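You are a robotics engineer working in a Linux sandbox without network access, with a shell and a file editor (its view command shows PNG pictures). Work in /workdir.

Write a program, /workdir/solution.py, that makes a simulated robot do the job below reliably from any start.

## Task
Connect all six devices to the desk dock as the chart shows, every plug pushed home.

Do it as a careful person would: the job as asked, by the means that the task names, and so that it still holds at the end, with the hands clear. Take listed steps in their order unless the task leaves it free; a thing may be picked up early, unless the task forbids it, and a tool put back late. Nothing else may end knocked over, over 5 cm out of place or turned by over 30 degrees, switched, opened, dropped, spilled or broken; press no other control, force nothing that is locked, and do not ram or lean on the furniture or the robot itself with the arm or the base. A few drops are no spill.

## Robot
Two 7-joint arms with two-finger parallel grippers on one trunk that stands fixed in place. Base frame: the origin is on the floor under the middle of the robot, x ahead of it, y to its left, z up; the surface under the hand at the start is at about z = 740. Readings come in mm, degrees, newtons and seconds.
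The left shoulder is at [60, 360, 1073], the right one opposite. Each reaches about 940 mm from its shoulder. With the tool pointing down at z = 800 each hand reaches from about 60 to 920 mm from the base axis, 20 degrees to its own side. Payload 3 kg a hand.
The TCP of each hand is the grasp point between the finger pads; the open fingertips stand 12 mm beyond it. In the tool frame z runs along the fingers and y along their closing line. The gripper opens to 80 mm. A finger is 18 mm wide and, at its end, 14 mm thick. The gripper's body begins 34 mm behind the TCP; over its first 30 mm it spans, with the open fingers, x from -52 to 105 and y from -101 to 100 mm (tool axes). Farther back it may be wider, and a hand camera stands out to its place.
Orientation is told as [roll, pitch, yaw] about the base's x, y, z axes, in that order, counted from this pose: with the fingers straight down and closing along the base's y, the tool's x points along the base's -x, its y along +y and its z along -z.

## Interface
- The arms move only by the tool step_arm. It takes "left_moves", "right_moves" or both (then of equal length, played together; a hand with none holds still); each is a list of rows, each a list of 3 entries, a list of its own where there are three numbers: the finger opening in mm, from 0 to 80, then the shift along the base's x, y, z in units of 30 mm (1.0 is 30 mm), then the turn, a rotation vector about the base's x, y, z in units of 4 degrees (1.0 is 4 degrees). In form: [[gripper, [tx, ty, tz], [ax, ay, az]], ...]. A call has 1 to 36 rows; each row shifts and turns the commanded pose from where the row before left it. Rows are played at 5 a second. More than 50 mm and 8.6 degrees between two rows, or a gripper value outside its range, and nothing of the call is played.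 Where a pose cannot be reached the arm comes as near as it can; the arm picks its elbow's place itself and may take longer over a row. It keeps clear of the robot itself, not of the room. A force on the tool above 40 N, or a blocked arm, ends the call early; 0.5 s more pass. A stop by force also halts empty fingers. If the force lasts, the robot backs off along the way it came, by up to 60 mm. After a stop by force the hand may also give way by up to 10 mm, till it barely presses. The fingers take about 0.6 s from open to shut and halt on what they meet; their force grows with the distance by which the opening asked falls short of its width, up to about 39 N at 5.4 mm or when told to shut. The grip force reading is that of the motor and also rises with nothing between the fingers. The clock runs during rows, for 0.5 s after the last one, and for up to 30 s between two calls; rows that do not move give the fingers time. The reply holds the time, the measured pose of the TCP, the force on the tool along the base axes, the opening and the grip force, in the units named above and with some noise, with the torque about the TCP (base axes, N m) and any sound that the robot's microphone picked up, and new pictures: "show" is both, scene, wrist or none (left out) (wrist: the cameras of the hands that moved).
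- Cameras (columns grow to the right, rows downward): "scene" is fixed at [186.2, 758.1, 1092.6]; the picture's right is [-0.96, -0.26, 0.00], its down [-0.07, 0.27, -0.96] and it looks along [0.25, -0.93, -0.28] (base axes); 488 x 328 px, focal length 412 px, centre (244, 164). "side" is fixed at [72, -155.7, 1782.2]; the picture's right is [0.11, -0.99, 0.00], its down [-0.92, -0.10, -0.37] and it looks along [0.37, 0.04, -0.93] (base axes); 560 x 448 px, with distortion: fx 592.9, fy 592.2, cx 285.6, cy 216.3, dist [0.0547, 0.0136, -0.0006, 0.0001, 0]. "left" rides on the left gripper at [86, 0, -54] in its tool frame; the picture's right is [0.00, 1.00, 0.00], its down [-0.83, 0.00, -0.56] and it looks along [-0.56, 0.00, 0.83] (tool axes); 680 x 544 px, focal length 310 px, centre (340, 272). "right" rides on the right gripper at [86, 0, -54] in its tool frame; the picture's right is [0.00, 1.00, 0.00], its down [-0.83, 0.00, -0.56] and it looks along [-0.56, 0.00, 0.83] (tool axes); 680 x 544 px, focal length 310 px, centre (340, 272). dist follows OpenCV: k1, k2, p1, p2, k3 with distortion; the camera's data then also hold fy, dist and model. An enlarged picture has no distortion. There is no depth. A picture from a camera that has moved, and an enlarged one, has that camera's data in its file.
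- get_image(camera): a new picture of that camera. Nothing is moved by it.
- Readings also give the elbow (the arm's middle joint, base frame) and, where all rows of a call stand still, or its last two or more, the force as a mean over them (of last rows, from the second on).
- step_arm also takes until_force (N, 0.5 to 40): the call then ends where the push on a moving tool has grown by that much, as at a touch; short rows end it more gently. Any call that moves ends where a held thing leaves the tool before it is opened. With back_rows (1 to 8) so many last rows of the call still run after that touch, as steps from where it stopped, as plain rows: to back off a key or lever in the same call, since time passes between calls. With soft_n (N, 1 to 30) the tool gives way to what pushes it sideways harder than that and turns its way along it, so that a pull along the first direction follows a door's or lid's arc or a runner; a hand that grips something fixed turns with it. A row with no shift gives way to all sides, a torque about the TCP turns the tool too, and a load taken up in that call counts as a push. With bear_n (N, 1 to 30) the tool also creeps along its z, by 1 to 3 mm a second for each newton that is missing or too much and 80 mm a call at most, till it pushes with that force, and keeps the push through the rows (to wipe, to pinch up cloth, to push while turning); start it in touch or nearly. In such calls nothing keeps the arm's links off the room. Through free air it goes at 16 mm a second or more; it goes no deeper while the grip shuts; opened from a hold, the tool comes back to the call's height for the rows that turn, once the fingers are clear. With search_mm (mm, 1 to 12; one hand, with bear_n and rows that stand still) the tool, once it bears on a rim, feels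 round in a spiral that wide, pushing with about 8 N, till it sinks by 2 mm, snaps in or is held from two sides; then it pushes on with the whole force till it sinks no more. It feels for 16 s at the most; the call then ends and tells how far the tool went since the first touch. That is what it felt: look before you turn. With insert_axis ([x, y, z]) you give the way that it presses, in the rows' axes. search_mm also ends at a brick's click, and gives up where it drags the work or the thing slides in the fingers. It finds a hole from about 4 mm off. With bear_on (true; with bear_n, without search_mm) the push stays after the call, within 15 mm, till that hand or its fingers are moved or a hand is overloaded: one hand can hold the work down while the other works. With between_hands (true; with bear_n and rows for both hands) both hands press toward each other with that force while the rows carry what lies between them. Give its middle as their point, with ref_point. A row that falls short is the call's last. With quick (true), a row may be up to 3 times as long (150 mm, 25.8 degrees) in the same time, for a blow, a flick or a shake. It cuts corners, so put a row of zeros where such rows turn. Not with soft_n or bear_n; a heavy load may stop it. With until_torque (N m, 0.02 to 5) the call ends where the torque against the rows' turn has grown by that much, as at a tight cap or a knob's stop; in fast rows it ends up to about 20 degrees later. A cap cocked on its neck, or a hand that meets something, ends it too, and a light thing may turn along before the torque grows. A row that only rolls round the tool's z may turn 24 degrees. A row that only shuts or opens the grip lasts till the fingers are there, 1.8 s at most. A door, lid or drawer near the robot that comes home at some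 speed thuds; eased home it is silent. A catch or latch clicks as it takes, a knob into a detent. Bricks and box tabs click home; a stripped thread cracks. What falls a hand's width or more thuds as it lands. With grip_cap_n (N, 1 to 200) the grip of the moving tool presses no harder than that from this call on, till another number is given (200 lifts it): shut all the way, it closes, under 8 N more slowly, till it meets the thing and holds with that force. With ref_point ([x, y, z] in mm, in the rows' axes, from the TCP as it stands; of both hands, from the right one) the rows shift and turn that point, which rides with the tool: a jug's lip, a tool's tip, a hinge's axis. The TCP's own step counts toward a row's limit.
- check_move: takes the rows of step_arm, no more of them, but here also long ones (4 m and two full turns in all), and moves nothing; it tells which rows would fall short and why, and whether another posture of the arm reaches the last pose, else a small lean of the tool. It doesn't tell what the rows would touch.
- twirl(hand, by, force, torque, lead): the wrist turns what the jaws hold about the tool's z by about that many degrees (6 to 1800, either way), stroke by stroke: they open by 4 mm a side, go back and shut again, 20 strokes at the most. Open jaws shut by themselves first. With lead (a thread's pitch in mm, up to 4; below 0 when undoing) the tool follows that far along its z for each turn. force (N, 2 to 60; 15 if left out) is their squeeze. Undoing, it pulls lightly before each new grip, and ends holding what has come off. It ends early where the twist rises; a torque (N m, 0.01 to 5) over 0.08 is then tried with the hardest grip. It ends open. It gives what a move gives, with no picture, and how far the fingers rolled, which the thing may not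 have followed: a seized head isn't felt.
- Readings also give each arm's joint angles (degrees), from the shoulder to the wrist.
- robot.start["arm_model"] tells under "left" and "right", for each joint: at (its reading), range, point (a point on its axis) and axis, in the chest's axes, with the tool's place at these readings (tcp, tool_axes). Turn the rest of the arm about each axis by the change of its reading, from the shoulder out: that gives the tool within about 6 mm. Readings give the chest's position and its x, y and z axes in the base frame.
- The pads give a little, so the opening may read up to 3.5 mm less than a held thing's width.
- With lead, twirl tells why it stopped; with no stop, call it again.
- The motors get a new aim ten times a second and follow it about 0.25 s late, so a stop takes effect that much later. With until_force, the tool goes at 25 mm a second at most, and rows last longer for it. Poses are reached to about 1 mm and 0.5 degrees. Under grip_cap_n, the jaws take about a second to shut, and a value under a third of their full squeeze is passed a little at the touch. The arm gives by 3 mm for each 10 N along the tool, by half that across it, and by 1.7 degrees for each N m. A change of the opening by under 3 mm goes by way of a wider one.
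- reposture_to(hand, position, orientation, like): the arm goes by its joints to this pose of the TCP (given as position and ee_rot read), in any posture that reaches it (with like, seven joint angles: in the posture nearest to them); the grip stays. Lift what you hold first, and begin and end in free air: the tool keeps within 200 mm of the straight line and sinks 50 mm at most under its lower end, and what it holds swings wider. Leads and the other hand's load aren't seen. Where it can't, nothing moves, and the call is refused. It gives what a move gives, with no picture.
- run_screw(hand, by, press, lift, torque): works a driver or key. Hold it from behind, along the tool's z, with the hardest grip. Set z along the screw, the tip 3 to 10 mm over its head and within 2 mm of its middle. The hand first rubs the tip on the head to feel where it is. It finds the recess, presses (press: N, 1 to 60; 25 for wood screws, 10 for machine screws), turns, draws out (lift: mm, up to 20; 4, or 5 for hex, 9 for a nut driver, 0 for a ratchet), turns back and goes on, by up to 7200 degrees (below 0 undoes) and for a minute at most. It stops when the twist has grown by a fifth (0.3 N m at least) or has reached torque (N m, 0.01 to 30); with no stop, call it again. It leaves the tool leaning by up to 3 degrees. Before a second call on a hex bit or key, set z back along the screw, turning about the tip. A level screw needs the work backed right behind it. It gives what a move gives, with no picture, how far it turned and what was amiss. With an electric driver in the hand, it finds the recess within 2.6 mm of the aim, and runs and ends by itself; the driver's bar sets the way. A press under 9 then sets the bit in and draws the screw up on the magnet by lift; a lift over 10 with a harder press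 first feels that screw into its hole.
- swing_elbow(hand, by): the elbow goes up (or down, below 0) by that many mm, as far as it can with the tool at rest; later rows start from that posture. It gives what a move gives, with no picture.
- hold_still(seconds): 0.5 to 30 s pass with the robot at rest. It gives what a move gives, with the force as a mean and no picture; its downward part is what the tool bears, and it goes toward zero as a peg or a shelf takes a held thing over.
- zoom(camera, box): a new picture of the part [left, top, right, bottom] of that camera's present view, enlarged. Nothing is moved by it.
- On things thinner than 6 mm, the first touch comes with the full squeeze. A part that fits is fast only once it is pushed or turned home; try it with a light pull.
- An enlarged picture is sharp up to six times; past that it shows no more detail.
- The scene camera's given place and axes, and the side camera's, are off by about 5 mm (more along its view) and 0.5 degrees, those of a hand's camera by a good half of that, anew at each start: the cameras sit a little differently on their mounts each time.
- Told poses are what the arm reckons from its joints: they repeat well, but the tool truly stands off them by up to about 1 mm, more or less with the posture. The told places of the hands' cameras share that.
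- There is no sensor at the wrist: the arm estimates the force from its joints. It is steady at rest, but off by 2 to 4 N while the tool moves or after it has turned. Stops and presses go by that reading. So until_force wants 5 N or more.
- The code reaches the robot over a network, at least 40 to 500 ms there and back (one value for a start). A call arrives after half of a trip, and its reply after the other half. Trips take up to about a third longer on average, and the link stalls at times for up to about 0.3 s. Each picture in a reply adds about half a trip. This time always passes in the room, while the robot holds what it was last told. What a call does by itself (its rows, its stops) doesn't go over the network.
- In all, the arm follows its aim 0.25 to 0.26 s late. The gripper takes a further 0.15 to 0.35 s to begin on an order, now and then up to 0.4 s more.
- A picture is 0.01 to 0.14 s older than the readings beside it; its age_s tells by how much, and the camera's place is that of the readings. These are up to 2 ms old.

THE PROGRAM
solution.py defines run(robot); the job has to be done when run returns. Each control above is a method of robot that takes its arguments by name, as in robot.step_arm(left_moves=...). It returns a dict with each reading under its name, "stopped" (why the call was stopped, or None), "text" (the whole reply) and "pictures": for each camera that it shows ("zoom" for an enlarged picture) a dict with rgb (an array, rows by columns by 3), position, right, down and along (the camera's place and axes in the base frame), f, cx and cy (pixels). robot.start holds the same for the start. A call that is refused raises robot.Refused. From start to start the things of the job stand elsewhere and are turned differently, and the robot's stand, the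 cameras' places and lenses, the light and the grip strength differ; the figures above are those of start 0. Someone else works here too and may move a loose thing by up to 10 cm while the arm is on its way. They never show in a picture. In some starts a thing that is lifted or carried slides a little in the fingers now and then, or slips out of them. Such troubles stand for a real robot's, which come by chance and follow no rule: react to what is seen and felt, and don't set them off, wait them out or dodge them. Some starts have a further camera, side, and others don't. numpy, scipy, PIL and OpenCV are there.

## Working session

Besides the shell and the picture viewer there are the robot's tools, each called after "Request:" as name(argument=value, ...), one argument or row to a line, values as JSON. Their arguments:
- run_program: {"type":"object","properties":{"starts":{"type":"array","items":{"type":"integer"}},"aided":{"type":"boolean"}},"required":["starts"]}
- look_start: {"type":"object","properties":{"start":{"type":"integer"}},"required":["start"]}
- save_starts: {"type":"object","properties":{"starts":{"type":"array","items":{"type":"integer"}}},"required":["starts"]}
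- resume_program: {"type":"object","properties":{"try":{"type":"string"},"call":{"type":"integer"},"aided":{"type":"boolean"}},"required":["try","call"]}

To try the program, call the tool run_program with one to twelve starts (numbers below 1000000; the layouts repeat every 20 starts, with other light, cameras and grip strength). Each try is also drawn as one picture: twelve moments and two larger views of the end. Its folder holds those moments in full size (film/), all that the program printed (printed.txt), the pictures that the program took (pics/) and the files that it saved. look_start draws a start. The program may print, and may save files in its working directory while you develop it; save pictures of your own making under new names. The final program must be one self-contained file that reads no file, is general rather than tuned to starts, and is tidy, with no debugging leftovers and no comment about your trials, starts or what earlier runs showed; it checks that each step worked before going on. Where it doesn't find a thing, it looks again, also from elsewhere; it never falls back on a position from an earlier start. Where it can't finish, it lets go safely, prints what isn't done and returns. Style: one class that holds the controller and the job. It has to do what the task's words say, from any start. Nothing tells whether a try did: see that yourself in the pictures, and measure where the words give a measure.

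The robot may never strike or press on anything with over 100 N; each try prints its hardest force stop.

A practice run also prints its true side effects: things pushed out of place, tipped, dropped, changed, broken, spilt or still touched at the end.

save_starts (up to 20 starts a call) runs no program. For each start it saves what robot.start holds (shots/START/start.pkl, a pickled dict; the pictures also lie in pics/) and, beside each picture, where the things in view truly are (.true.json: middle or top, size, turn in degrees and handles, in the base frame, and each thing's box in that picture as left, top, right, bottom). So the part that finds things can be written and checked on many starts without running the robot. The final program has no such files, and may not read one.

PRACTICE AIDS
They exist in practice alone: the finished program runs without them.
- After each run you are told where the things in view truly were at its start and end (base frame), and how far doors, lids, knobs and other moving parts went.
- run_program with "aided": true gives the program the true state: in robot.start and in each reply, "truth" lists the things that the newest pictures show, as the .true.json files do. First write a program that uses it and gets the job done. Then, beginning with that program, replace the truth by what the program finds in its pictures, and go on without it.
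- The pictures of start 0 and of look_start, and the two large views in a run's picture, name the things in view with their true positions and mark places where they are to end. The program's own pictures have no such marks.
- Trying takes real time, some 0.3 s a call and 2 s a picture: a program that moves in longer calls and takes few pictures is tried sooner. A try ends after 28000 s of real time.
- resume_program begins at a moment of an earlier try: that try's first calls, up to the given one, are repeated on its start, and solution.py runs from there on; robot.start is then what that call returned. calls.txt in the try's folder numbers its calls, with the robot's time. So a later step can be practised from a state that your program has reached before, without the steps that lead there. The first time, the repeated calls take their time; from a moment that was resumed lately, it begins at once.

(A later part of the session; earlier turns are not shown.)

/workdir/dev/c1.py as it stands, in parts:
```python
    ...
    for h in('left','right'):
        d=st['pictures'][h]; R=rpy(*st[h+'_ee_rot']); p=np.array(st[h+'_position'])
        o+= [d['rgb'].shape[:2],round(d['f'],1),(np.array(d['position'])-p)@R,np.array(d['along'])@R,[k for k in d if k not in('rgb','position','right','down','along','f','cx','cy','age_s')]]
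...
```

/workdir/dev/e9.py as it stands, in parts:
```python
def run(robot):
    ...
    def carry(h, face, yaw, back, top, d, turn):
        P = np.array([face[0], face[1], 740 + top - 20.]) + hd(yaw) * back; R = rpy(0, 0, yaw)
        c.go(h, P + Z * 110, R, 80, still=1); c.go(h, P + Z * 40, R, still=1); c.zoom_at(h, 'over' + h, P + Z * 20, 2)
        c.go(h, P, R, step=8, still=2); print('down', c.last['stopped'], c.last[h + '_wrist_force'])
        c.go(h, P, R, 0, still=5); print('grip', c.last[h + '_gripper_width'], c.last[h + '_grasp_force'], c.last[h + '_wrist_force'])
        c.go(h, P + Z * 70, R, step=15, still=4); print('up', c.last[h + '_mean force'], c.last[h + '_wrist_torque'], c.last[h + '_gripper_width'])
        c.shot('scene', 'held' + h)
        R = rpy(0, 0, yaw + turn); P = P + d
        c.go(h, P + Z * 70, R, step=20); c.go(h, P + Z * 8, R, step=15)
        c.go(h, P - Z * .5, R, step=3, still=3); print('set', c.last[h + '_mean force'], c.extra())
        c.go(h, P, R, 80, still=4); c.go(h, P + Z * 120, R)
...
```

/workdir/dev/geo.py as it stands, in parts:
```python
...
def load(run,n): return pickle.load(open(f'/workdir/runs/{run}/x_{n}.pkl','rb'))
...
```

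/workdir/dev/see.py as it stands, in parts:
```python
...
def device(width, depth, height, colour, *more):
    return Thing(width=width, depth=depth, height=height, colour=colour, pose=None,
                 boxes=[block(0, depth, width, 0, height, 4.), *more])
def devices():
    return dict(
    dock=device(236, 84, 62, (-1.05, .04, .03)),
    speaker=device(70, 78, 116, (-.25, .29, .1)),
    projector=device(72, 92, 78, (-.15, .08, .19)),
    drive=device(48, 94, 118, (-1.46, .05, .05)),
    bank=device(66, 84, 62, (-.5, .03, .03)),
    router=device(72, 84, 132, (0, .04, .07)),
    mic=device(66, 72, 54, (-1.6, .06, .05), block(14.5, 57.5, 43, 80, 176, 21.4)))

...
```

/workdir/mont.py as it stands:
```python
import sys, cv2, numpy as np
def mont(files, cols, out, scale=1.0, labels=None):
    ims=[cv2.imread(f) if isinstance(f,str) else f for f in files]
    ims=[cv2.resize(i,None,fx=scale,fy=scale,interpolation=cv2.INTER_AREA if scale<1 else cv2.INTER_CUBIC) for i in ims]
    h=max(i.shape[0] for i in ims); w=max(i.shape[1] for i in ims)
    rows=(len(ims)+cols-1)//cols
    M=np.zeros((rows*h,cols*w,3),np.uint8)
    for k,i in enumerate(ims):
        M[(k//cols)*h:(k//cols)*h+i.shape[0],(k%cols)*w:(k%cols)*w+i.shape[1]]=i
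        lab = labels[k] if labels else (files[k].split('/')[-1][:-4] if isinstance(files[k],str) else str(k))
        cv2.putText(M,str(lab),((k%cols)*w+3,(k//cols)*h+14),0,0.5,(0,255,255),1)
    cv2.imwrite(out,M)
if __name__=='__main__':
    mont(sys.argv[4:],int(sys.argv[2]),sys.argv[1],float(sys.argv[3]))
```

```bash
cd /workdir/dev; cat > p1.py <<'E'
"""Connects six devices to a desk dock with two arms and their hand cameras.

Lengths are in mm, angles in degrees. A thing's pose is (x, y, yaw) of the middle of its front on
the desk: for a device the face with the port, for a plug the end of its body that carries the tip.
A hand's pose is (position, rotation matrix); its lean is how far it tilts back toward the robot.
"""
import itertools
from types import SimpleNamespace as Thing

import cv2
import numpy as np
from scipy.optimize import linear_sum_assignment
from scipy.spatial import ConvexHull
from scipy.spatial.transform import Rotation

DESK = 740.
AHEAD, LEFT, UP = np.eye(3)
HANDS = {'left': 1, 'right': -1}

# Colours are tones: log brightness, redness and yellowness, counted from the grey of the fingers.
TONE = np.float32([[1 / 3, 1 / 3, 1 / 3], [1, -1, 0], [0, 1, -1]])
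WOOD = Thing(tone=(-.75, .26, .37), spread=(.5, .06, .1))

# The chart: each lead, the device that it serves, its plug and the outline of its ports.
LEADS = {
    'black': Thing(device='power bank', width=12, height=11, tip=9, port=(8., 8.),
                   tone=(-1.45, .05, .03), spread=(.35, .07, .09)),
    'blue': Thing(device='drive', width=16, height=11, tip=9, port=(14.6, 7.),
                  tone=(-.8, -.42, -.5), spread=(.5, .2, .2)),
    'yellow': Thing(device='router', width=16, height=14, tip=13, port=(14.4, 10.6),
                    tone=(-.5, .21, 1.3), spread=(.5, .1, .33)),
    'white': Thing(device='projector', width=20, height=11, tip=9, port=(16.6, 7.),
                   tone=(-.1, .05, .08), spread=(.3, .06, .08)),
    'red': Thing(device='microphone', width=12, height=11, tip=7, port=(10.9, 5.1),
                 tone=(-1.1, 1.15, .14), spread=(.5, .33, .16)),
    'green': Thing(device='speaker', width=12, height=11, tip=14, port=(6., 6.),
                   tone=(-1.05, -.55, .58), spread=(.5, .24, .2))}
BODY, BOOT = 28., 9.
PORT_HEIGHT, BAR_HEIGHT = 29., 10.5
DOCK_PORTS = (95., 57., 19., -19., -57., -95.)

# Width, depth, height, tone of the top, and parts that stand out (x0, x1, y0, y1, z0, z1, radius).
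DEVICES = {
    'dock': (236, 84, 62, (-1.05, .04, .03), []),
    'speaker': (70, 78, 116, (-.25, .29, .1), [(-4, 0, -28, 28, 48, 106, 1)]),
    'projector': (72, 92, 78, (-.15, .08, .19), [(-6, 0, -32, -2, 42, 72, 1)]),
    'drive': (48, 94, 118, (-1.46, .05, .05), []),
    'power bank': (66, 84, 62, (-.5, .03, .03), []),
    'router': (72, 84, 132, (0, .04, .07), [(68, 76, 18, 26, 132, 198, 3), (68, 76, -26, -18, 132, 198, 3)]),
    'microphone': (66, 72, 54, (-1.6, .06, .05), [(14.5, 57.5, -21.5, 21.5, 80, 176, 21.4)])}

# The hand as convex parts in the tool frame; the y of a finger's parts counts from its pad.
FINGER = [np.array([(x, y, z) for x in (-9, 9) for y, z in ((0, 11.7), (14, 11.7), (0, -6), (14.5, -6))]),
          np.array([(x, y, z) for x in (-11, 11) for y, z in ((8, -7), (16, -7), (17, -36), (44, -29), (44, -36))])]
PALM = [np.array(list(itertools.product((-23, 23), (-101, 101), (-35, -100)))),
        np.array(list(itertools.product((-52, -23), (-15, 15), (-45, -82)))),
        np.array([(x, y, z) for y in (-22, 22) for x, z in ((88, -48), (105, -69), (85, -95), (23, -95), (23, -72))]),
        np.array(list(itertools.product((-50, 50), (-50, 50), (-100, -260))))]
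PAD_EDGES = np.array([[[9, 9.6, 8.2], [9, 9.6, -5.9]], [[9, 8.45, -6.05], [-9, 8.45, -6.1]],
                      [[-9, 8.45, -5.7], [-9, .4, -5.55]], [[7.5, 9.7, 10.6], [7, .3, 10.6]]])
PAD_MIDDLE = np.array([9., 4., -3.])
FINGER_GREY = np.array([(9, y, z) for y, z in ((12, 4), (12, 0), (12, -3), (15, -9), (18, -12), (21, -15))])


def heading(yaw):
    return np.array([np.cos(np.radians(yaw)), np.sin(np.radians(yaw)), 0.])


def tool_axes(roll, pitch, yaw):
    return Rotation.from_euler('xyz', [roll, pitch, yaw], degrees=True).as_matrix() * [-1, 1, -1]


def stance(position, lean, yaw=0.):
    return np.array(position, float), tool_axes(0, -lean, yaw)


def lean_of(pose):
    return np.degrees(np.arcsin(-pose[1][2, 0]))


def moved(pose, shift):
    return pose[0] + shift, pose[1]


def placed(points, poses):
    """Points of a thing's own frame in the base frame, one set for each pose."""
    poses = np.atleast_2d(poses)
    c, s = np.cos(np.radians(poses[:, 2:])), np.sin(np.radians(poses[:, 2:]))
    x, y, z = np.reshape(points, (-1, 3)).T
    return np.stack([poses[:, :1] + c * x - s * y, poses[:, 1:2] + s * x + c * y, DESK + z + 0 * c], -1)


def spot(pose, x, y, z):
    return placed([x, y, z], pose)[0, 0]


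def local(points, pose):
    return (points - [pose[0], pose[1], DESK]) @ np.array([heading(pose[2]), heading(pose[2] + 90), UP]).T


def block(x0, x1, y0, y1, z0, z1, radius):
    low, high = np.array([x0, y0, z0], float), np.array([x1, y1, z1], float)
    return Thing(middle=(low + high) / 2, half=(high - low) / 2, radius=radius)


def corners(box):
    return box.middle + box.half * np.array(list(itertools.product((-1, 1), repeat=3)))


def skin(box, pitch):
    """Points spread over a rounded box."""
    grid = np.stack(np.meshgrid(*[np.linspace(-h, h, int(2 * h / pitch) + 2) for h in box.half]), -1)
    points = grid[(np.abs(grid) >= box.half - 1e-6).any(-1)]
    core = np.clip(points, box.radius - box.half, box.half - box.radius)
    return box.middle + core + box.radius * (points - core) / np.linalg.norm(points - core, axis=1, keepdims=True)


def outline(box, eye, count=8):
    """The silhouette of a rounded box as seen from eye: points and their outward normals."""
    core, points, normals = box.half - box.radius, [], []
    for k, sign in itertools.product(range(3), itertools.product((-1, 1), repeat=2)):
        across = [(k + 1) % 3, (k + 2) % 3]
        corner = box.middle[across] + core[across] * sign
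        a, b = corner - eye[across]
        if core[k] >= 1 and a * b * sign[0] * sign[1] < 0:
            line, normal = np.zeros((2, count, 3))
            line[:, across], line[:, k] = corner, box.middle[k] + core[k] * np.linspace(-1, 1, count)
            normal[:, across] = np.abs([b, a]) * sign / np.hypot(a, b)
            points.append(line + box.radius * normal)
            normals.append(normal)
    return np.reshape(points, (-1, 3)), np.reshape(normals, (-1, 3))


def project(view, points):
    q = (points - view.eye) @ view.axes.T
    return view.centre + view.f * q[..., :2] / np.maximum(q[..., 2:], 1.) - .5


def sample(image, pixels):
    return cv2.remap(image, pixels.astype(np.float32), None, cv2.INTER_LINEAR)


def softened(view, image, size, place):
    """The image blurred to suit details of that size in mm at that place."""
    return cv2.GaussianBlur(image, (0, 0), max(.6 * size * view.f / np.linalg.norm(view.eye - place), .3))


def visible(view, points, things, margin=0.):
    """Which points are in the picture and behind neither the hand nor one of the things."""
    seen = sample(view.clear, project(view, points)) > .99
    for thing in things:
        start = local(view.eye, thing.pose)
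        way = local(points, thing.pose) - start + 1e-6
        for box in thing.boxes:
            a, b = ((box.middle + side * (box.half + margin) - start) / way for side in (-1, 1))
            near, far = np.minimum(a, b).max(-1), np.maximum(a, b).min(-1)
            seen &= ~((near < far) & (near < .99) & (far > 0))
    return seen


def likeness(tones, tone, spread):
    return np.exp(-.5 * (((tones - np.float32(tone)) / np.float32(spread)) ** 2).sum(-1))


def level(area, height, cell):
    x, y = np.mgrid[area[0]:area[1]:cell, area[2]:area[3]:cell]
    return np.stack([x, y, np.full_like(x, DESK + height)], -1)


def climb(score, start, steps, reach=2, rounds=2):
    """Maximises a score, which takes many candidates at once, on ever finer grids."""
    grid = np.array(list(itertools.product(*[range(-reach, reach + 1) if step else [0] for step in steps])))
    grid, best = grid[np.argsort(np.abs(grid).sum(1), kind='stable')], np.array(start, float)
    for k in range(rounds):
        tried = best + grid * np.array(steps) / 2 ** k
        values = score(tried)
        best = tried[np.argmax(values)]
    return best, values.max()


def on_finger(points, side, opening):
    return (points + LEFT * opening / 2) * [1, side, 1]


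class DockJob:
    def __init__(self, robot):
        self.robot, self.state = robot, robot.start
        self.opening = dict.fromkeys(HANDS, 80.)
        self.load = dict.fromkeys(HANDS)
        self.mount, self.grey = {}, {}
        self.finger_planes, self.palm_planes = ([np.unique(ConvexHull(part).equations.round(4), axis=0)
                                                 for part in parts] for parts in (FINGER, PALM))
        self.devices = {name: self.new_device(name) for name in DEVICES}
        self.dock = self.devices['dock']
        self.rail = self.middle = None
        self.ports, self.plugs = [], []
        self.cables = np.zeros((0, 3))

    # ------------------------------------------------------------------ the things on the desk

    @staticmethod
    def new_device(name):
        width, depth, height, tone, parts = DEVICES[name]
        boxes = [block(0, depth, -width / 2, width / 2, 0, height, 4.)] + [block(*part) for part in parts]
        return Thing(name=name, width=width, depth=depth, height=height, tone=tone, boxes=boxes, pose=None,
                     seated=False, skin=np.vstack([skin(box, 5.) for box in boxes]))

    @staticmethod
    def new_plug(colour, pose, axis=None):
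        lead = LEADS[colour]
        w, h = lead.width / 2, lead.height / 2
        z = h if axis is None else axis
        boxes = [block(-BODY, 0, -w, w, z - h, z + h, 1.8), block(-BODY - BOOT, -BODY, -3.5, 3.5, z - 3.5, z + 3.5, 1),
                 block(0, lead.tip, 3 - w, w - 3, z - 3, z + 3, 1)]
        return Thing(colour=colour, lead=lead, pose=np.array(pose, float), boxes=boxes,
                     skin=np.vstack([skin(box, 3.) for box in boxes]))

    @staticmethod
    def port_pose(port):
        return np.r_[spot(port.device.pose, 0, port.offset, 0)[:2], port.device.pose[2]]

    def standing(self, but=None):
        return [device for device in self.devices.values() if device.pose is not None and device is not but]

    def plugged(self):
        return [self.new_plug(port.colour, self.port_pose(port), PORT_HEIGHT) for port in self.ports if port.filled]

    def obstacles(self, *but):
        """Points on everything that the hand has to keep clear of."""
        things = [thing for thing in self.standing() + self.plugs + self.plugged()
                  if not any(thing is other for other in but)]
        clouds = [placed(thing.skin, thing.pose)[0] for thing in things]
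        if self.rail is not None:
            across, along = (a.reshape(-1, 1) for a in np.mgrid[-225:226:10, 0:390:10])
            chart = across * LEFT + along * (.57 * AHEAD + .82 * UP)
            rail = skin(block(0, 9, -460, 460, 40, 50, 1), 8.)
            clouds.append(np.vstack([chart, rail]) + [self.rail, self.middle, DESK])
        return np.vstack(clouds + [np.zeros((0, 3))])

    def clearance(self, poses, opening, cloud, load=None):
        """The least distance of the hand, and of what it holds, from the cloud over these poses."""
        least = 30.
        for position, axes in poses:
            near = (cloud[np.abs(cloud - position - 30 * UP).max(1) < 220] - position) @ axes
            folded = np.c_[near[:, 0], np.abs(near[:, 1]) - opening / 2, near[:, 2]]
            parts = [(folded, p) for p in self.finger_planes] + [(near, p) for p in self.palm_planes]
            for points, planes in parts + ([(near, load.planes)] if load else []):
                least = min(least, (planes[:, :3] @ points.T + planes[:, 3:]).max(0).min(initial=least))
        return least

    # ------------------------------------------------------------------ pictures

    def look(self, hand, target=None, zoom=1):
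        """A picture from the hand's camera, enlarged about target if asked, with its place put right."""
        if target is None:
            picture = self.robot.get_image(camera=hand)['pictures'][hand]
        else:
            position, axes = self.pose(hand)
            x, y, z = (target - position) @ axes - [86, 0, -54]
            middle = np.array([340, 272]) + 310 * np.array([y, -.827 * x - .563 * z]) / (.827 * z - .563 * x)
            size = np.array([5, 4]) * round(136 / zoom)
            corner = np.clip(middle - size / 2, 0, [680, 544] - size).astype(int)
            picture = self.robot.zoom(camera=hand, box=[*corner.tolist(), *(corner + size).tolist()])['pictures']['zoom']
        u, _, v = np.linalg.svd(np.array([picture[k] for k in ('right', 'down', 'along')], float))
        view = Thing(hand=hand, rgb=picture['rgb'], eye=np.array(picture['position'], float), axes=u @ v, f=picture['f'],
                     centre=np.array([picture['cx'], picture['cy']]), pose=self.pose(hand),
                     opening=self.state[hand + '_gripper_width'], load=self.load[hand])
        return self.develop(view)

    def develop(self, view):
        hand, (tcp, axes) = view.hand, view.pose
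        tones = np.log(cv2.GaussianBlur(view.rgb.astype(np.float32), (0, 0), .6) + 4) @ TONE.T
        if hand not in self.mount:
            self.mount[hand] = self.mount_error(view, tones[..., 0])
        sight = (tcp - view.eye) / np.linalg.norm(tcp - view.eye)
        view.eye = view.eye + axes @ self.mount[hand][:3]
        view.axes = view.axes @ Rotation.from_rotvec(sight * self.mount[hand][3], degrees=True).as_matrix().T
        if hand not in self.grey:
            spots = np.array([on_finger(FINGER_GREY, side, view.opening) for side in (-1, 1)])
            self.grey[hand] = np.median(sample(tones, project(view, tcp + spots @ axes.T)), (0, 1))
        view.tones = tones - self.grey[hand]
        view.clear, view.shares = np.ones(tones.shape[:2], np.float32), None
        parts = [on_finger(part, side, view.opening) for part in FINGER for side in (-1, 1)]
        for part in parts + [np.maximum(PALM[0], [-99, -999, -60])] + ([view.load.corners] if view.load else []):
            hull = cv2.convexHull(project(view, tcp + part @ axes.T).round().astype(np.int32))
            cv2.fillConvexPoly(view.clear, hull, 0)
        view.clear = cv2.erode(view.clear, np.ones((7, 7), np.uint8))
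        return view

    @staticmethod
    def mount_error(view, brightness):
        """How the camera sits off its told place (shift, roll), from the edges of the finger pads."""
        tcp, axes = view.pose
        points, inward = [], []
        for side, (a, b) in itertools.product((-1, 1), PAD_EDGES):
            line = tcp + on_finger(np.vstack([np.linspace(a, b, 10)[1:-1], PAD_MIDDLE]), side, view.opening) @ axes.T
            pixels = project(view, line)
            normal = (pixels[-2] - pixels[0])[::-1] * [1, -1]
            points.append(line[:-1])
            inward += [normal * np.sign(normal @ (pixels[-1] - pixels[0])) / np.linalg.norm(normal)] * 8
        points, inward = np.vstack(points), np.array(inward)
        swing = np.radians(np.cross((tcp - view.eye) / np.linalg.norm(tcp - view.eye), points - tcp))
        weights, error = np.tile(np.repeat([1, 1, .5, .5], 8), 2), np.zeros(4)
        for gap, steps, reach, rounds in ((3., (1.5, 1.5, 1.5, 0), 7, 1), (1., (.4, .4, .4, .2), 2, 4)):
            soft = cv2.GaussianBlur(brightness, (0, 0), gap * .6)

            def score(errors):
                pixels = project(view, points - errors[:, None, :3] @ axes.T - errors[:, None, 3:] * swing)
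                return (sample(soft, pixels - gap * inward) - sample(soft, pixels + gap * inward)) @ weights
            error, _ = climb(score, error, steps, reach, rounds)
        return error

    @staticmethod
    def share(view, colour):
        """For each pixel, how surely it shows that lead, or the desk, rather than something else."""
        if view.shares is None:
            odds = {name: likeness(view.tones, kind.tone, kind.spread) ** .5 for name, kind in {**LEADS, 'wood': WOOD}.items()}
            total = sum(odds.values()) + .03
            view.shares = {name: odd / total for name, odd in odds.items()}
        return view.shares[colour]

    # ------------------------------------------------------------------ finding devices

    def fit_device(self, views, device, pose, gaps):
        """Moves the device's outline onto the edges in the pictures; gives its pose and the contrast."""
        others, quality = self.standing(device) + self.plugged(), 0.
        boxes = [box for box in device.boxes if box.half.min() > 10]
        for gap in gaps:
            seen = []
            for view in views:
                soft = softened(view, view.tones, gap, spot(pose, 0, 0, device.height / 2)) * np.float32([1, 2, 2])
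                for box in boxes:
                    points, normals = outline(box, local(view.eye, pose), 10)
                    own = Thing(pose=pose, boxes=[other for other in boxes if other is not box])
                    use = visible(view, placed(points, pose), others + [own])[0]
                    if use.sum() >= 5:
                        seen.append((view, soft, (points - gap * normals)[use], (points + gap * normals)[use]))
            if not seen:
                return pose, 0.

            def score(poses):
                steps = [sample(soft, project(view, placed(inner, poses))) - sample(soft, project(view, placed(outer, poses)))
                         for view, soft, inner, outer in seen]
                return np.sqrt(np.linalg.norm(np.hstack(steps), axis=-1)).mean(1)
            pose, quality = climb(score, pose, np.array([.8, .8, 80 / max(device.width, device.depth)]) * gap)
        return pose, quality

    def find_device(self, views, device):
        """Searches the desk for a top of the device's colour and size; tells whether there is one."""
        cell, others = 3., self.standing(device)
        area = (400, 1000, -700, 650) if self.rail is None else (self.rail - 290, self.rail + 240, self.middle - 600, self.middle + 560)
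        plane, votes, count = level(area, device.height, cell), 0., .3
        for view in views:
            seen = visible(view, plane, others)
            votes = votes + seen * likeness(sample(view.tones, project(view, plane)), device.tone, (.35, .06, .07))
            count = count + seen
        chart = (votes / count).astype(np.float32)
        if self.rail is not None:
            chart[(plane[..., 0] > self.rail + 10) & (np.abs(plane[..., 1] - self.middle) < 200)] = 0
        for other in others:
            q = local(plane, other.pose)
            chart[(np.abs(q[..., 0] - other.depth / 2) < other.depth / 2) & (np.abs(q[..., 1]) < other.width / 2)] = 0
        reach = int(np.hypot(device.depth, device.width) / 2 / cell) + 6
        around, yaws, fits = level(np.array([-reach, reach + .5] * 2) * cell, 0, cell), np.arange(-48, 49, 6.), []
        for yaw in yaws:
            out = (np.abs(local(around, (0, 0, yaw))[..., :2]) - [device.depth / 2, device.width / 2]).max(-1)
            inside, ring = out < -cell / 2, (out > cell) & (out < 15)
            fits.append(cv2.filter2D(chart, -1, np.float32(inside / inside.sum() - ring / ring.sum()), borderType=cv2.BORDER_CONSTANT))
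        fits, tried = np.array(fits), []
        for _ in range(4):
            k, i, j = np.unravel_index(np.argmax(fits), fits.shape)
            if tried and fits[k, i, j] < .7 * tried[0][2]:
                break
            pose = np.r_[plane[i, j, :2] - heading(yaws[k])[:2] * device.depth / 2, yaws[k]]
            tried.append((*self.fit_device(views, device, pose, (5, 3, 1.5, 1)), fits[k, i, j]))
            fits[max(k - 2, 0):k + 3, max(i - 5, 0):i + 6, max(j - 5, 0):j + 6] = 0
        pose, device.quality, device.match = max(tried, key=lambda t: t[1] + .3 * t[2])
        if device.match < .22 or device.quality < .36:
            return False
        device.pose = pose
        return True

    def find_port(self, view, port, reach):
        """How far to the left of its supposed place the port is seen, and how clearly."""
        pose, half = self.port_pose(port), np.array(LEADS[port.colour].port) / 2
        if half[0] == half[1]:
            normals = np.array([heading(a)[:2] for a in range(0, 360, 15)])
            rim = normals * half
        else:
            along = np.linspace(-.6, .6, 6)
            rim = np.array([p for s in (-1, 1) for t in along for p in ((s, t), (t, s))])
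            normals, rim = np.trunc(rim), rim * half
        rim, hole = (np.c_[np.zeros(len(rim)), rim - inset * normals + [0, PORT_HEIGHT]] for inset in (.3, 1.5))
        soft = softened(view, np.ascontiguousarray(view.tones[..., 0]), .3, spot(pose, 0, 0, PORT_HEIGHT))

        def score(shifts):
            shifts = shifts[:, :1, None] * heading(pose[2] + 90) + shifts[:, 1:, None] * UP
            a, b = (project(view, placed(points, pose) + shifts) for points in (rim, hole))
            seen = sample(view.clear, a) > .99
            return (seen * np.tanh(3 * (sample(soft, a) - sample(soft, b)))).sum(1) / np.maximum(seen.sum(1), 14)
        grid = np.mgrid[-reach:reach + .01:.4, -4:4.01:.4].reshape(2, -1).T
        return climb(score, grid[np.argmax(score(grid))], (.15, .15), 2, 1)

    # ------------------------------------------------------------------ finding plugs

    def plug_score(self, views, plug, things, gap):
        """A batched score of poses near the plug's: its colour inside the outline and on the lead, not beyond."""
        axis, terms = plug.boxes[0].middle[2], []
        tail = np.array([(-BODY - d, 0, axis - d / 12) for d in (3, 6, 9, 12, 16, 20)])
        nose = np.array([(plug.lead.tip + d, 0, axis - d / 12) for d in (2, 5, 8, 11, 14, 17)])
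        for view, soft in views:
            points, normals = outline(plug.boxes[0], local(view.eye, plug.pose), 6)
            inner, outer = np.vstack([points - gap * normals, tail]), np.vstack([points + gap * normals, nose])
            weight = np.r_[np.ones(len(points)), np.full(len(tail), .6)]
            terms.append((view, soft, inner, outer, weight * visible(view, placed(inner, plug.pose), things)[0], weight.sum()))
        total = max(sum(term[4].sum() for term in terms), .8 * terms[0][5])

        def score(poses):
            return sum((sample(soft, project(view, placed(inner, poses))) - sample(soft, project(view, placed(outer, poses)))) @ weight
                       for view, soft, inner, outer, weight, _ in terms) / total
        return score

    def fit_plug(self, views, plug, things, gaps):
        for gap in gaps:
            soft = [(view, softened(view, self.share(view, plug.colour), gap * .6, spot(plug.pose, 0, 0, 0))) for view in views]
            plug.pose, plug.quality = climb(self.plug_score(soft, plug, things, gap), plug.pose, np.array([.7, .6, 2]) * gap)
        return plug

    def desk_chart(self, views, colour, plane, things):
        """The share of a colour over a level plane, mostly from the nearest view, and where it is seen."""
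        votes, count = 0., 1e-9
        for view in views:
            weight = visible(view, plane, things, 2.) * (100 / np.linalg.norm(plane - view.eye, axis=-1)) ** 6
            votes, count = votes + weight * sample(self.share(view, colour), project(view, plane)), count + weight
        return np.float32(votes / count), count > 1e-9

    def find_plugs(self, views, colour, area):
        """The loose plugs of that colour in the area, the clearest first."""
        cell, things, found = 1.5, self.standing() + self.plugged(), []
        plane = level(area, 6, cell)
        chart, _ = self.desk_chart(views, colour, plane, things)
        blobs = cv2.GaussianBlur(cv2.morphologyEx(chart, cv2.MORPH_OPEN, np.ones((5, 5), np.uint8)), (0, 0), 4)
        for _ in range(5):
            i, j = np.unravel_index(np.argmax(blobs), blobs.shape)
            if blobs[i, j] < .1:
                break
            place = plane[i, j]
            blobs[np.linalg.norm(plane - place, axis=-1) < 20] = 0
            near = [view for view in views if visible(view, place[None, None], things)[0, 0]] or views
            near = sorted(near, key=lambda view: np.linalg.norm(view.eye - place))[:2]
            soft = [(view, softened(view, self.share(view, colour), 1.5, place)) for view in near]
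            plug, tried = self.new_plug(colour, (0, 0, 0)), []
            for yaw in range(-180, 180, 15):
                plug.pose = np.r_[place[:2] + heading(yaw)[:2] * BODY / 2, yaw]
                tried.append(climb(self.plug_score(soft, plug, things, 2.5), plug.pose, (2.5, 2.5, 0), 3, 1))
            plug.pose = max(tried, key=lambda t: t[1])[0]
            found.append(self.fit_plug(near, plug, things, (2.5, 1.5, 1, 2)[:3]))
            plug.quality = self.plug_score(soft, plug, things, 2.5)(plug.pose[None])[0]
        kept = []
        for plug in sorted(found, key=lambda plug: -plug.quality):
            middle = spot(plug.pose, -BODY / 2, 0, 0)
            if all(np.linalg.norm(middle - spot(other.pose, -BODY / 2, 0, 0)) > 18 for other in kept):
                kept.append(plug)
        return kept
E
cat > dv.py <<'E'
import pickle,sys,time,functools,os,glob
sys.path.insert(0,'/workdir')
from mont import mont
exec(open('/workdir/dev/p1.py').read()+(open('/workdir/dev/p2.py').read() if os.path.exists('/workdir/dev/p2.py') else ''))
np.set_printoptions(suppress=True,precision=2,linewidth=200)
def raw(run,n):
    d=pickle.load(open(f'/workdir/runs/{run}/x_{n}.pkl','rb'))
    u,_,vt=np.linalg.svd(np.array([d['right'],d['down'],d['along']],float))
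    return Thing(rgb=d['rgb'],eye=np.array(d['position'],float),axes=u@vt,f=d['f'],centre=np.array([d['cx'],d['cy']]),pose=(d['tcp'],d['R']),opening=d['w'],truth=d['truth'],hand=d['cam'],load=None)
def gam(im,g=0.7): return np.ascontiguousarray((255*(np.clip(im,0,255)/255.)**g).astype(np.uint8))
def newjob(): return DockJob(Thing(start={}))
def draw(v,things,im=None,sc=1):
    if im is None: im=cv2.resize(gam(v.rgb[:,:,::-1]),None,fx=sc,fy=sc,interpolation=cv2.INTER_CUBIC)
    for t in things:
        if t.pose is None: continue
        for b in (t.boxes if hasattr(t,'name') else t.boxes[:2]):
            p,n=outline(b,local(v.eye,t.pose),2)
            for e in p.reshape(-1,2,3):
                u=(project(v,placed(e,t.pose))[0]+.5)*sc-.5
                if np.abs(u).max()<3000: cv2.line(im,tuple((u[0]*16).astype(int)),tuple((u[1]*16).astype(int)),(255,0,255),1,cv2.LINE_AA,4)
    return im
E
cat > t7.py <<'E'
from dv import *
E={}
for s in map(int,sys.argv[1:]):
    t=time.time(); run=f's{s}'; J=newjob(); vs=[J.develop(raw(run,n)) for n in('topl','ovl','topr','ovr')]; o=[]
    for k,d in J.devices.items():
        ok=J.find_device(vs,d); o.append(f'{d.match:.2f},{d.quality:.2f}' if d.match<.4 or d.quality<.48 else '')
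        if k=='dock': J.rail=d.pose[0]+92; J.middle=d.pose[1]
    t1=time.time(); T={}
    for v in vs:
        for u in v.truth:
            if u['name'].endswith('plug'): T[tuple(u['centre'])]=u
    A=[]
    for c in LEADS:
        n=1 if c=='black' else 2
        F=J.find_plugs(vs,c,(J.rail-390,J.rail,J.middle-590,J.middle+540))
        o.append(c[:3]+' '+' '.join(f'{f.quality:.2f}' for f in F[n-1:n+1]))
        for f in F[:n]:
            A.append(f)
            mid=f.pose[:2]+heading(f.pose[2])[:2]*(f.lead.tip-BODY-9)/2
            u=min([u for u in T.values() if u['name'].startswith(c)],key=lambda u:np.linalg.norm(u['centre'][:2]-mid))
            e=np.r_[(mid-u['centre'][:2]),f.pose[2]-u['yaw']-90]
            if np.abs(e[:2]).max()<30: E.setdefault(c,[]).append(np.r_[e,f.quality])
            elif c!='white': o.append('MISS')
    print(s,*o,round(t1-t,1),round(time.time()-t1,1),sep='|')
    pickle.dump(({k:d.pose for k,d in J.devices.items()},[(f.colour,f.pose) for f in A]),open(f'/workdir/runs/s{s}/all.pkl','wb'))
for k,e in E.items(): print(k,len(e),np.mean(e,0),np.std(e,0),np.abs(e).max(0),np.min(e,0)[3])
E
python t7.py $(seq 20 39)
```

```text
20|||||||0.35,0.61|bla 0.61 0.15|blu 0.82 0.12|yel 0.68|whi 0.53|red 0.59|gre 0.75|6.6|12.3
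21|||||||0.36,0.60|bla 0.52|blu 0.83|yel 0.67 0.18|whi 0.60|red 0.52 0.23|gre 0.74|6.1|14.4
22|0.39,0.52||||||0.30,0.65|bla 0.45 0.14|blu 0.81|yel 0.57 0.22|whi 0.67|red 0.63 0.38|gre 0.59|8.3|14.6
23||||||||bla 0.61|blu 0.74|yel 0.66|whi 0.55|red 0.57 0.21|gre 0.69 0.43|7.9|15.0
24||||||||bla 0.54 0.05|blu 0.82|yel 0.66|whi 0.49|red 0.58 0.21|gre 0.76|7.2|15.4
25||||||||bla 0.51 0.22|blu 0.65|yel 0.62 0.19|whi 0.48|red 0.59 0.38|gre 0.72|7.8|14.4
26|||||||0.23,0.65|bla 0.52 0.17|blu 0.84|yel 0.67|whi 0.63|red 0.62 0.23|gre 0.69|8.7|14.9
27|||||||0.28,0.60|bla 0.51|blu 0.85|yel 0.63|whi 0.64|red 0.63 0.42|gre 0.71|7.3|13.6
28|||||||0.36,0.64|bla 0.50 0.15|blu 0.85|yel 0.64 0.28|whi 0.56 0.19|red 0.58 0.40|gre 0.73|8.4|13.7
29||||||||bla 0.57 0.16|blu 0.83|yel 0.61 0.24|whi 0.57|red 0.61 0.39|gre 0.75|6.9|13.3
30|||||||0.29,0.55|bla 0.53|blu 0.83|yel 0.63 0.20|whi 0.50|red 0.57 0.42|gre 0.73|6.9|13.7
31|||||||0.37,0.67|bla 0.58 0.21|blu 0.84|yel 0.61|whi 0.52|red 0.66|gre 0.72|7.1|13.9
32|||||||0.39,0.61|bla 0.61 0.12|blu 0.84|yel 0.71|whi 0.50|red 0.55|gre 0.75|7.5|15.5
33|||0.31,0.63||||0.33,0.57|bla 0.51 0.12|blu 0.79|yel 0.64 0.20|whi 0.60|red 0.55 0.29|gre 0.71|9.1|15.2
34|0.56,0.46|||||||bla 0.49 0.12|blu 0.81|yel 0.65|whi 0.71 0.19|red 0.57 0.31|gre 0.66 0.30|9.6|14.6
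35|||0.34,0.69||||0.29,0.55|bla 0.38 0.15|blu 0.81|yel 0.69|whi 0.69|red 0.55 0.34|gre 0.75 0.48|7.3|15.3
36|0.37,0.60||0.32,0.72|||0.54,0.47|0.32,0.55|bla 0.59 0.16|blu 0.83|yel 0.69 0.35|whi 0.60|red 0.58 0.36|gre 0.74|7.4|15.4
37|||||||0.40,0.62|bla 0.54 0.17|blu 0.85|yel 0.69 0.17|whi 0.50|red 0.55|gre 0.73|7.3|15.3
38||||||||bla 0.50 0.12|blu 0.84|yel 0.63 0.18|whi 0.72|red 0.59 0.24|gre 0.70|7.4|14.8
39|||||||0.37,0.60|bla 0.56|blu 0.78|yel 0.65 0.30|whi 0.50|red 0.58 0.45|gre 0.71|7.2|13.4
black 20 [-1.44 -0.31 -1.1   0.53] [ 2.11  1.25 54.82  0.06] [  4.8    2.98 177.     0.61] 0.3763134350736785
blue 40 [-0.62  0.1  -0.03  0.83] [1.15 0.88 1.24 0.04] [3.14 2.73 3.5  0.86] 0.6466922375179622
yellow 40 [-0.88  0.12 -1.19  0.67] [1.12 1.11 1.76 0.04] [3.33 3.59 5.   0.74] 0.569308316617301
white 20 [-0.55  0.76  0.1   0.59] [1.07 1.41 1.46 0.09] [2.6  2.92 5.   0.77] 0.4823101818599183
red 40 [-0.07  0.16 -0.93  0.61] [1.4  1.5  2.88 0.04] [3.4  4.21 5.5  0.71] 0.5168166201223026
green 40 [-0.44  0.28 -1.02  0.73] [1.28 0.95 2.14 0.04] [ 2.83  2.75 10.5   0.78] 0.5917860060986696
```

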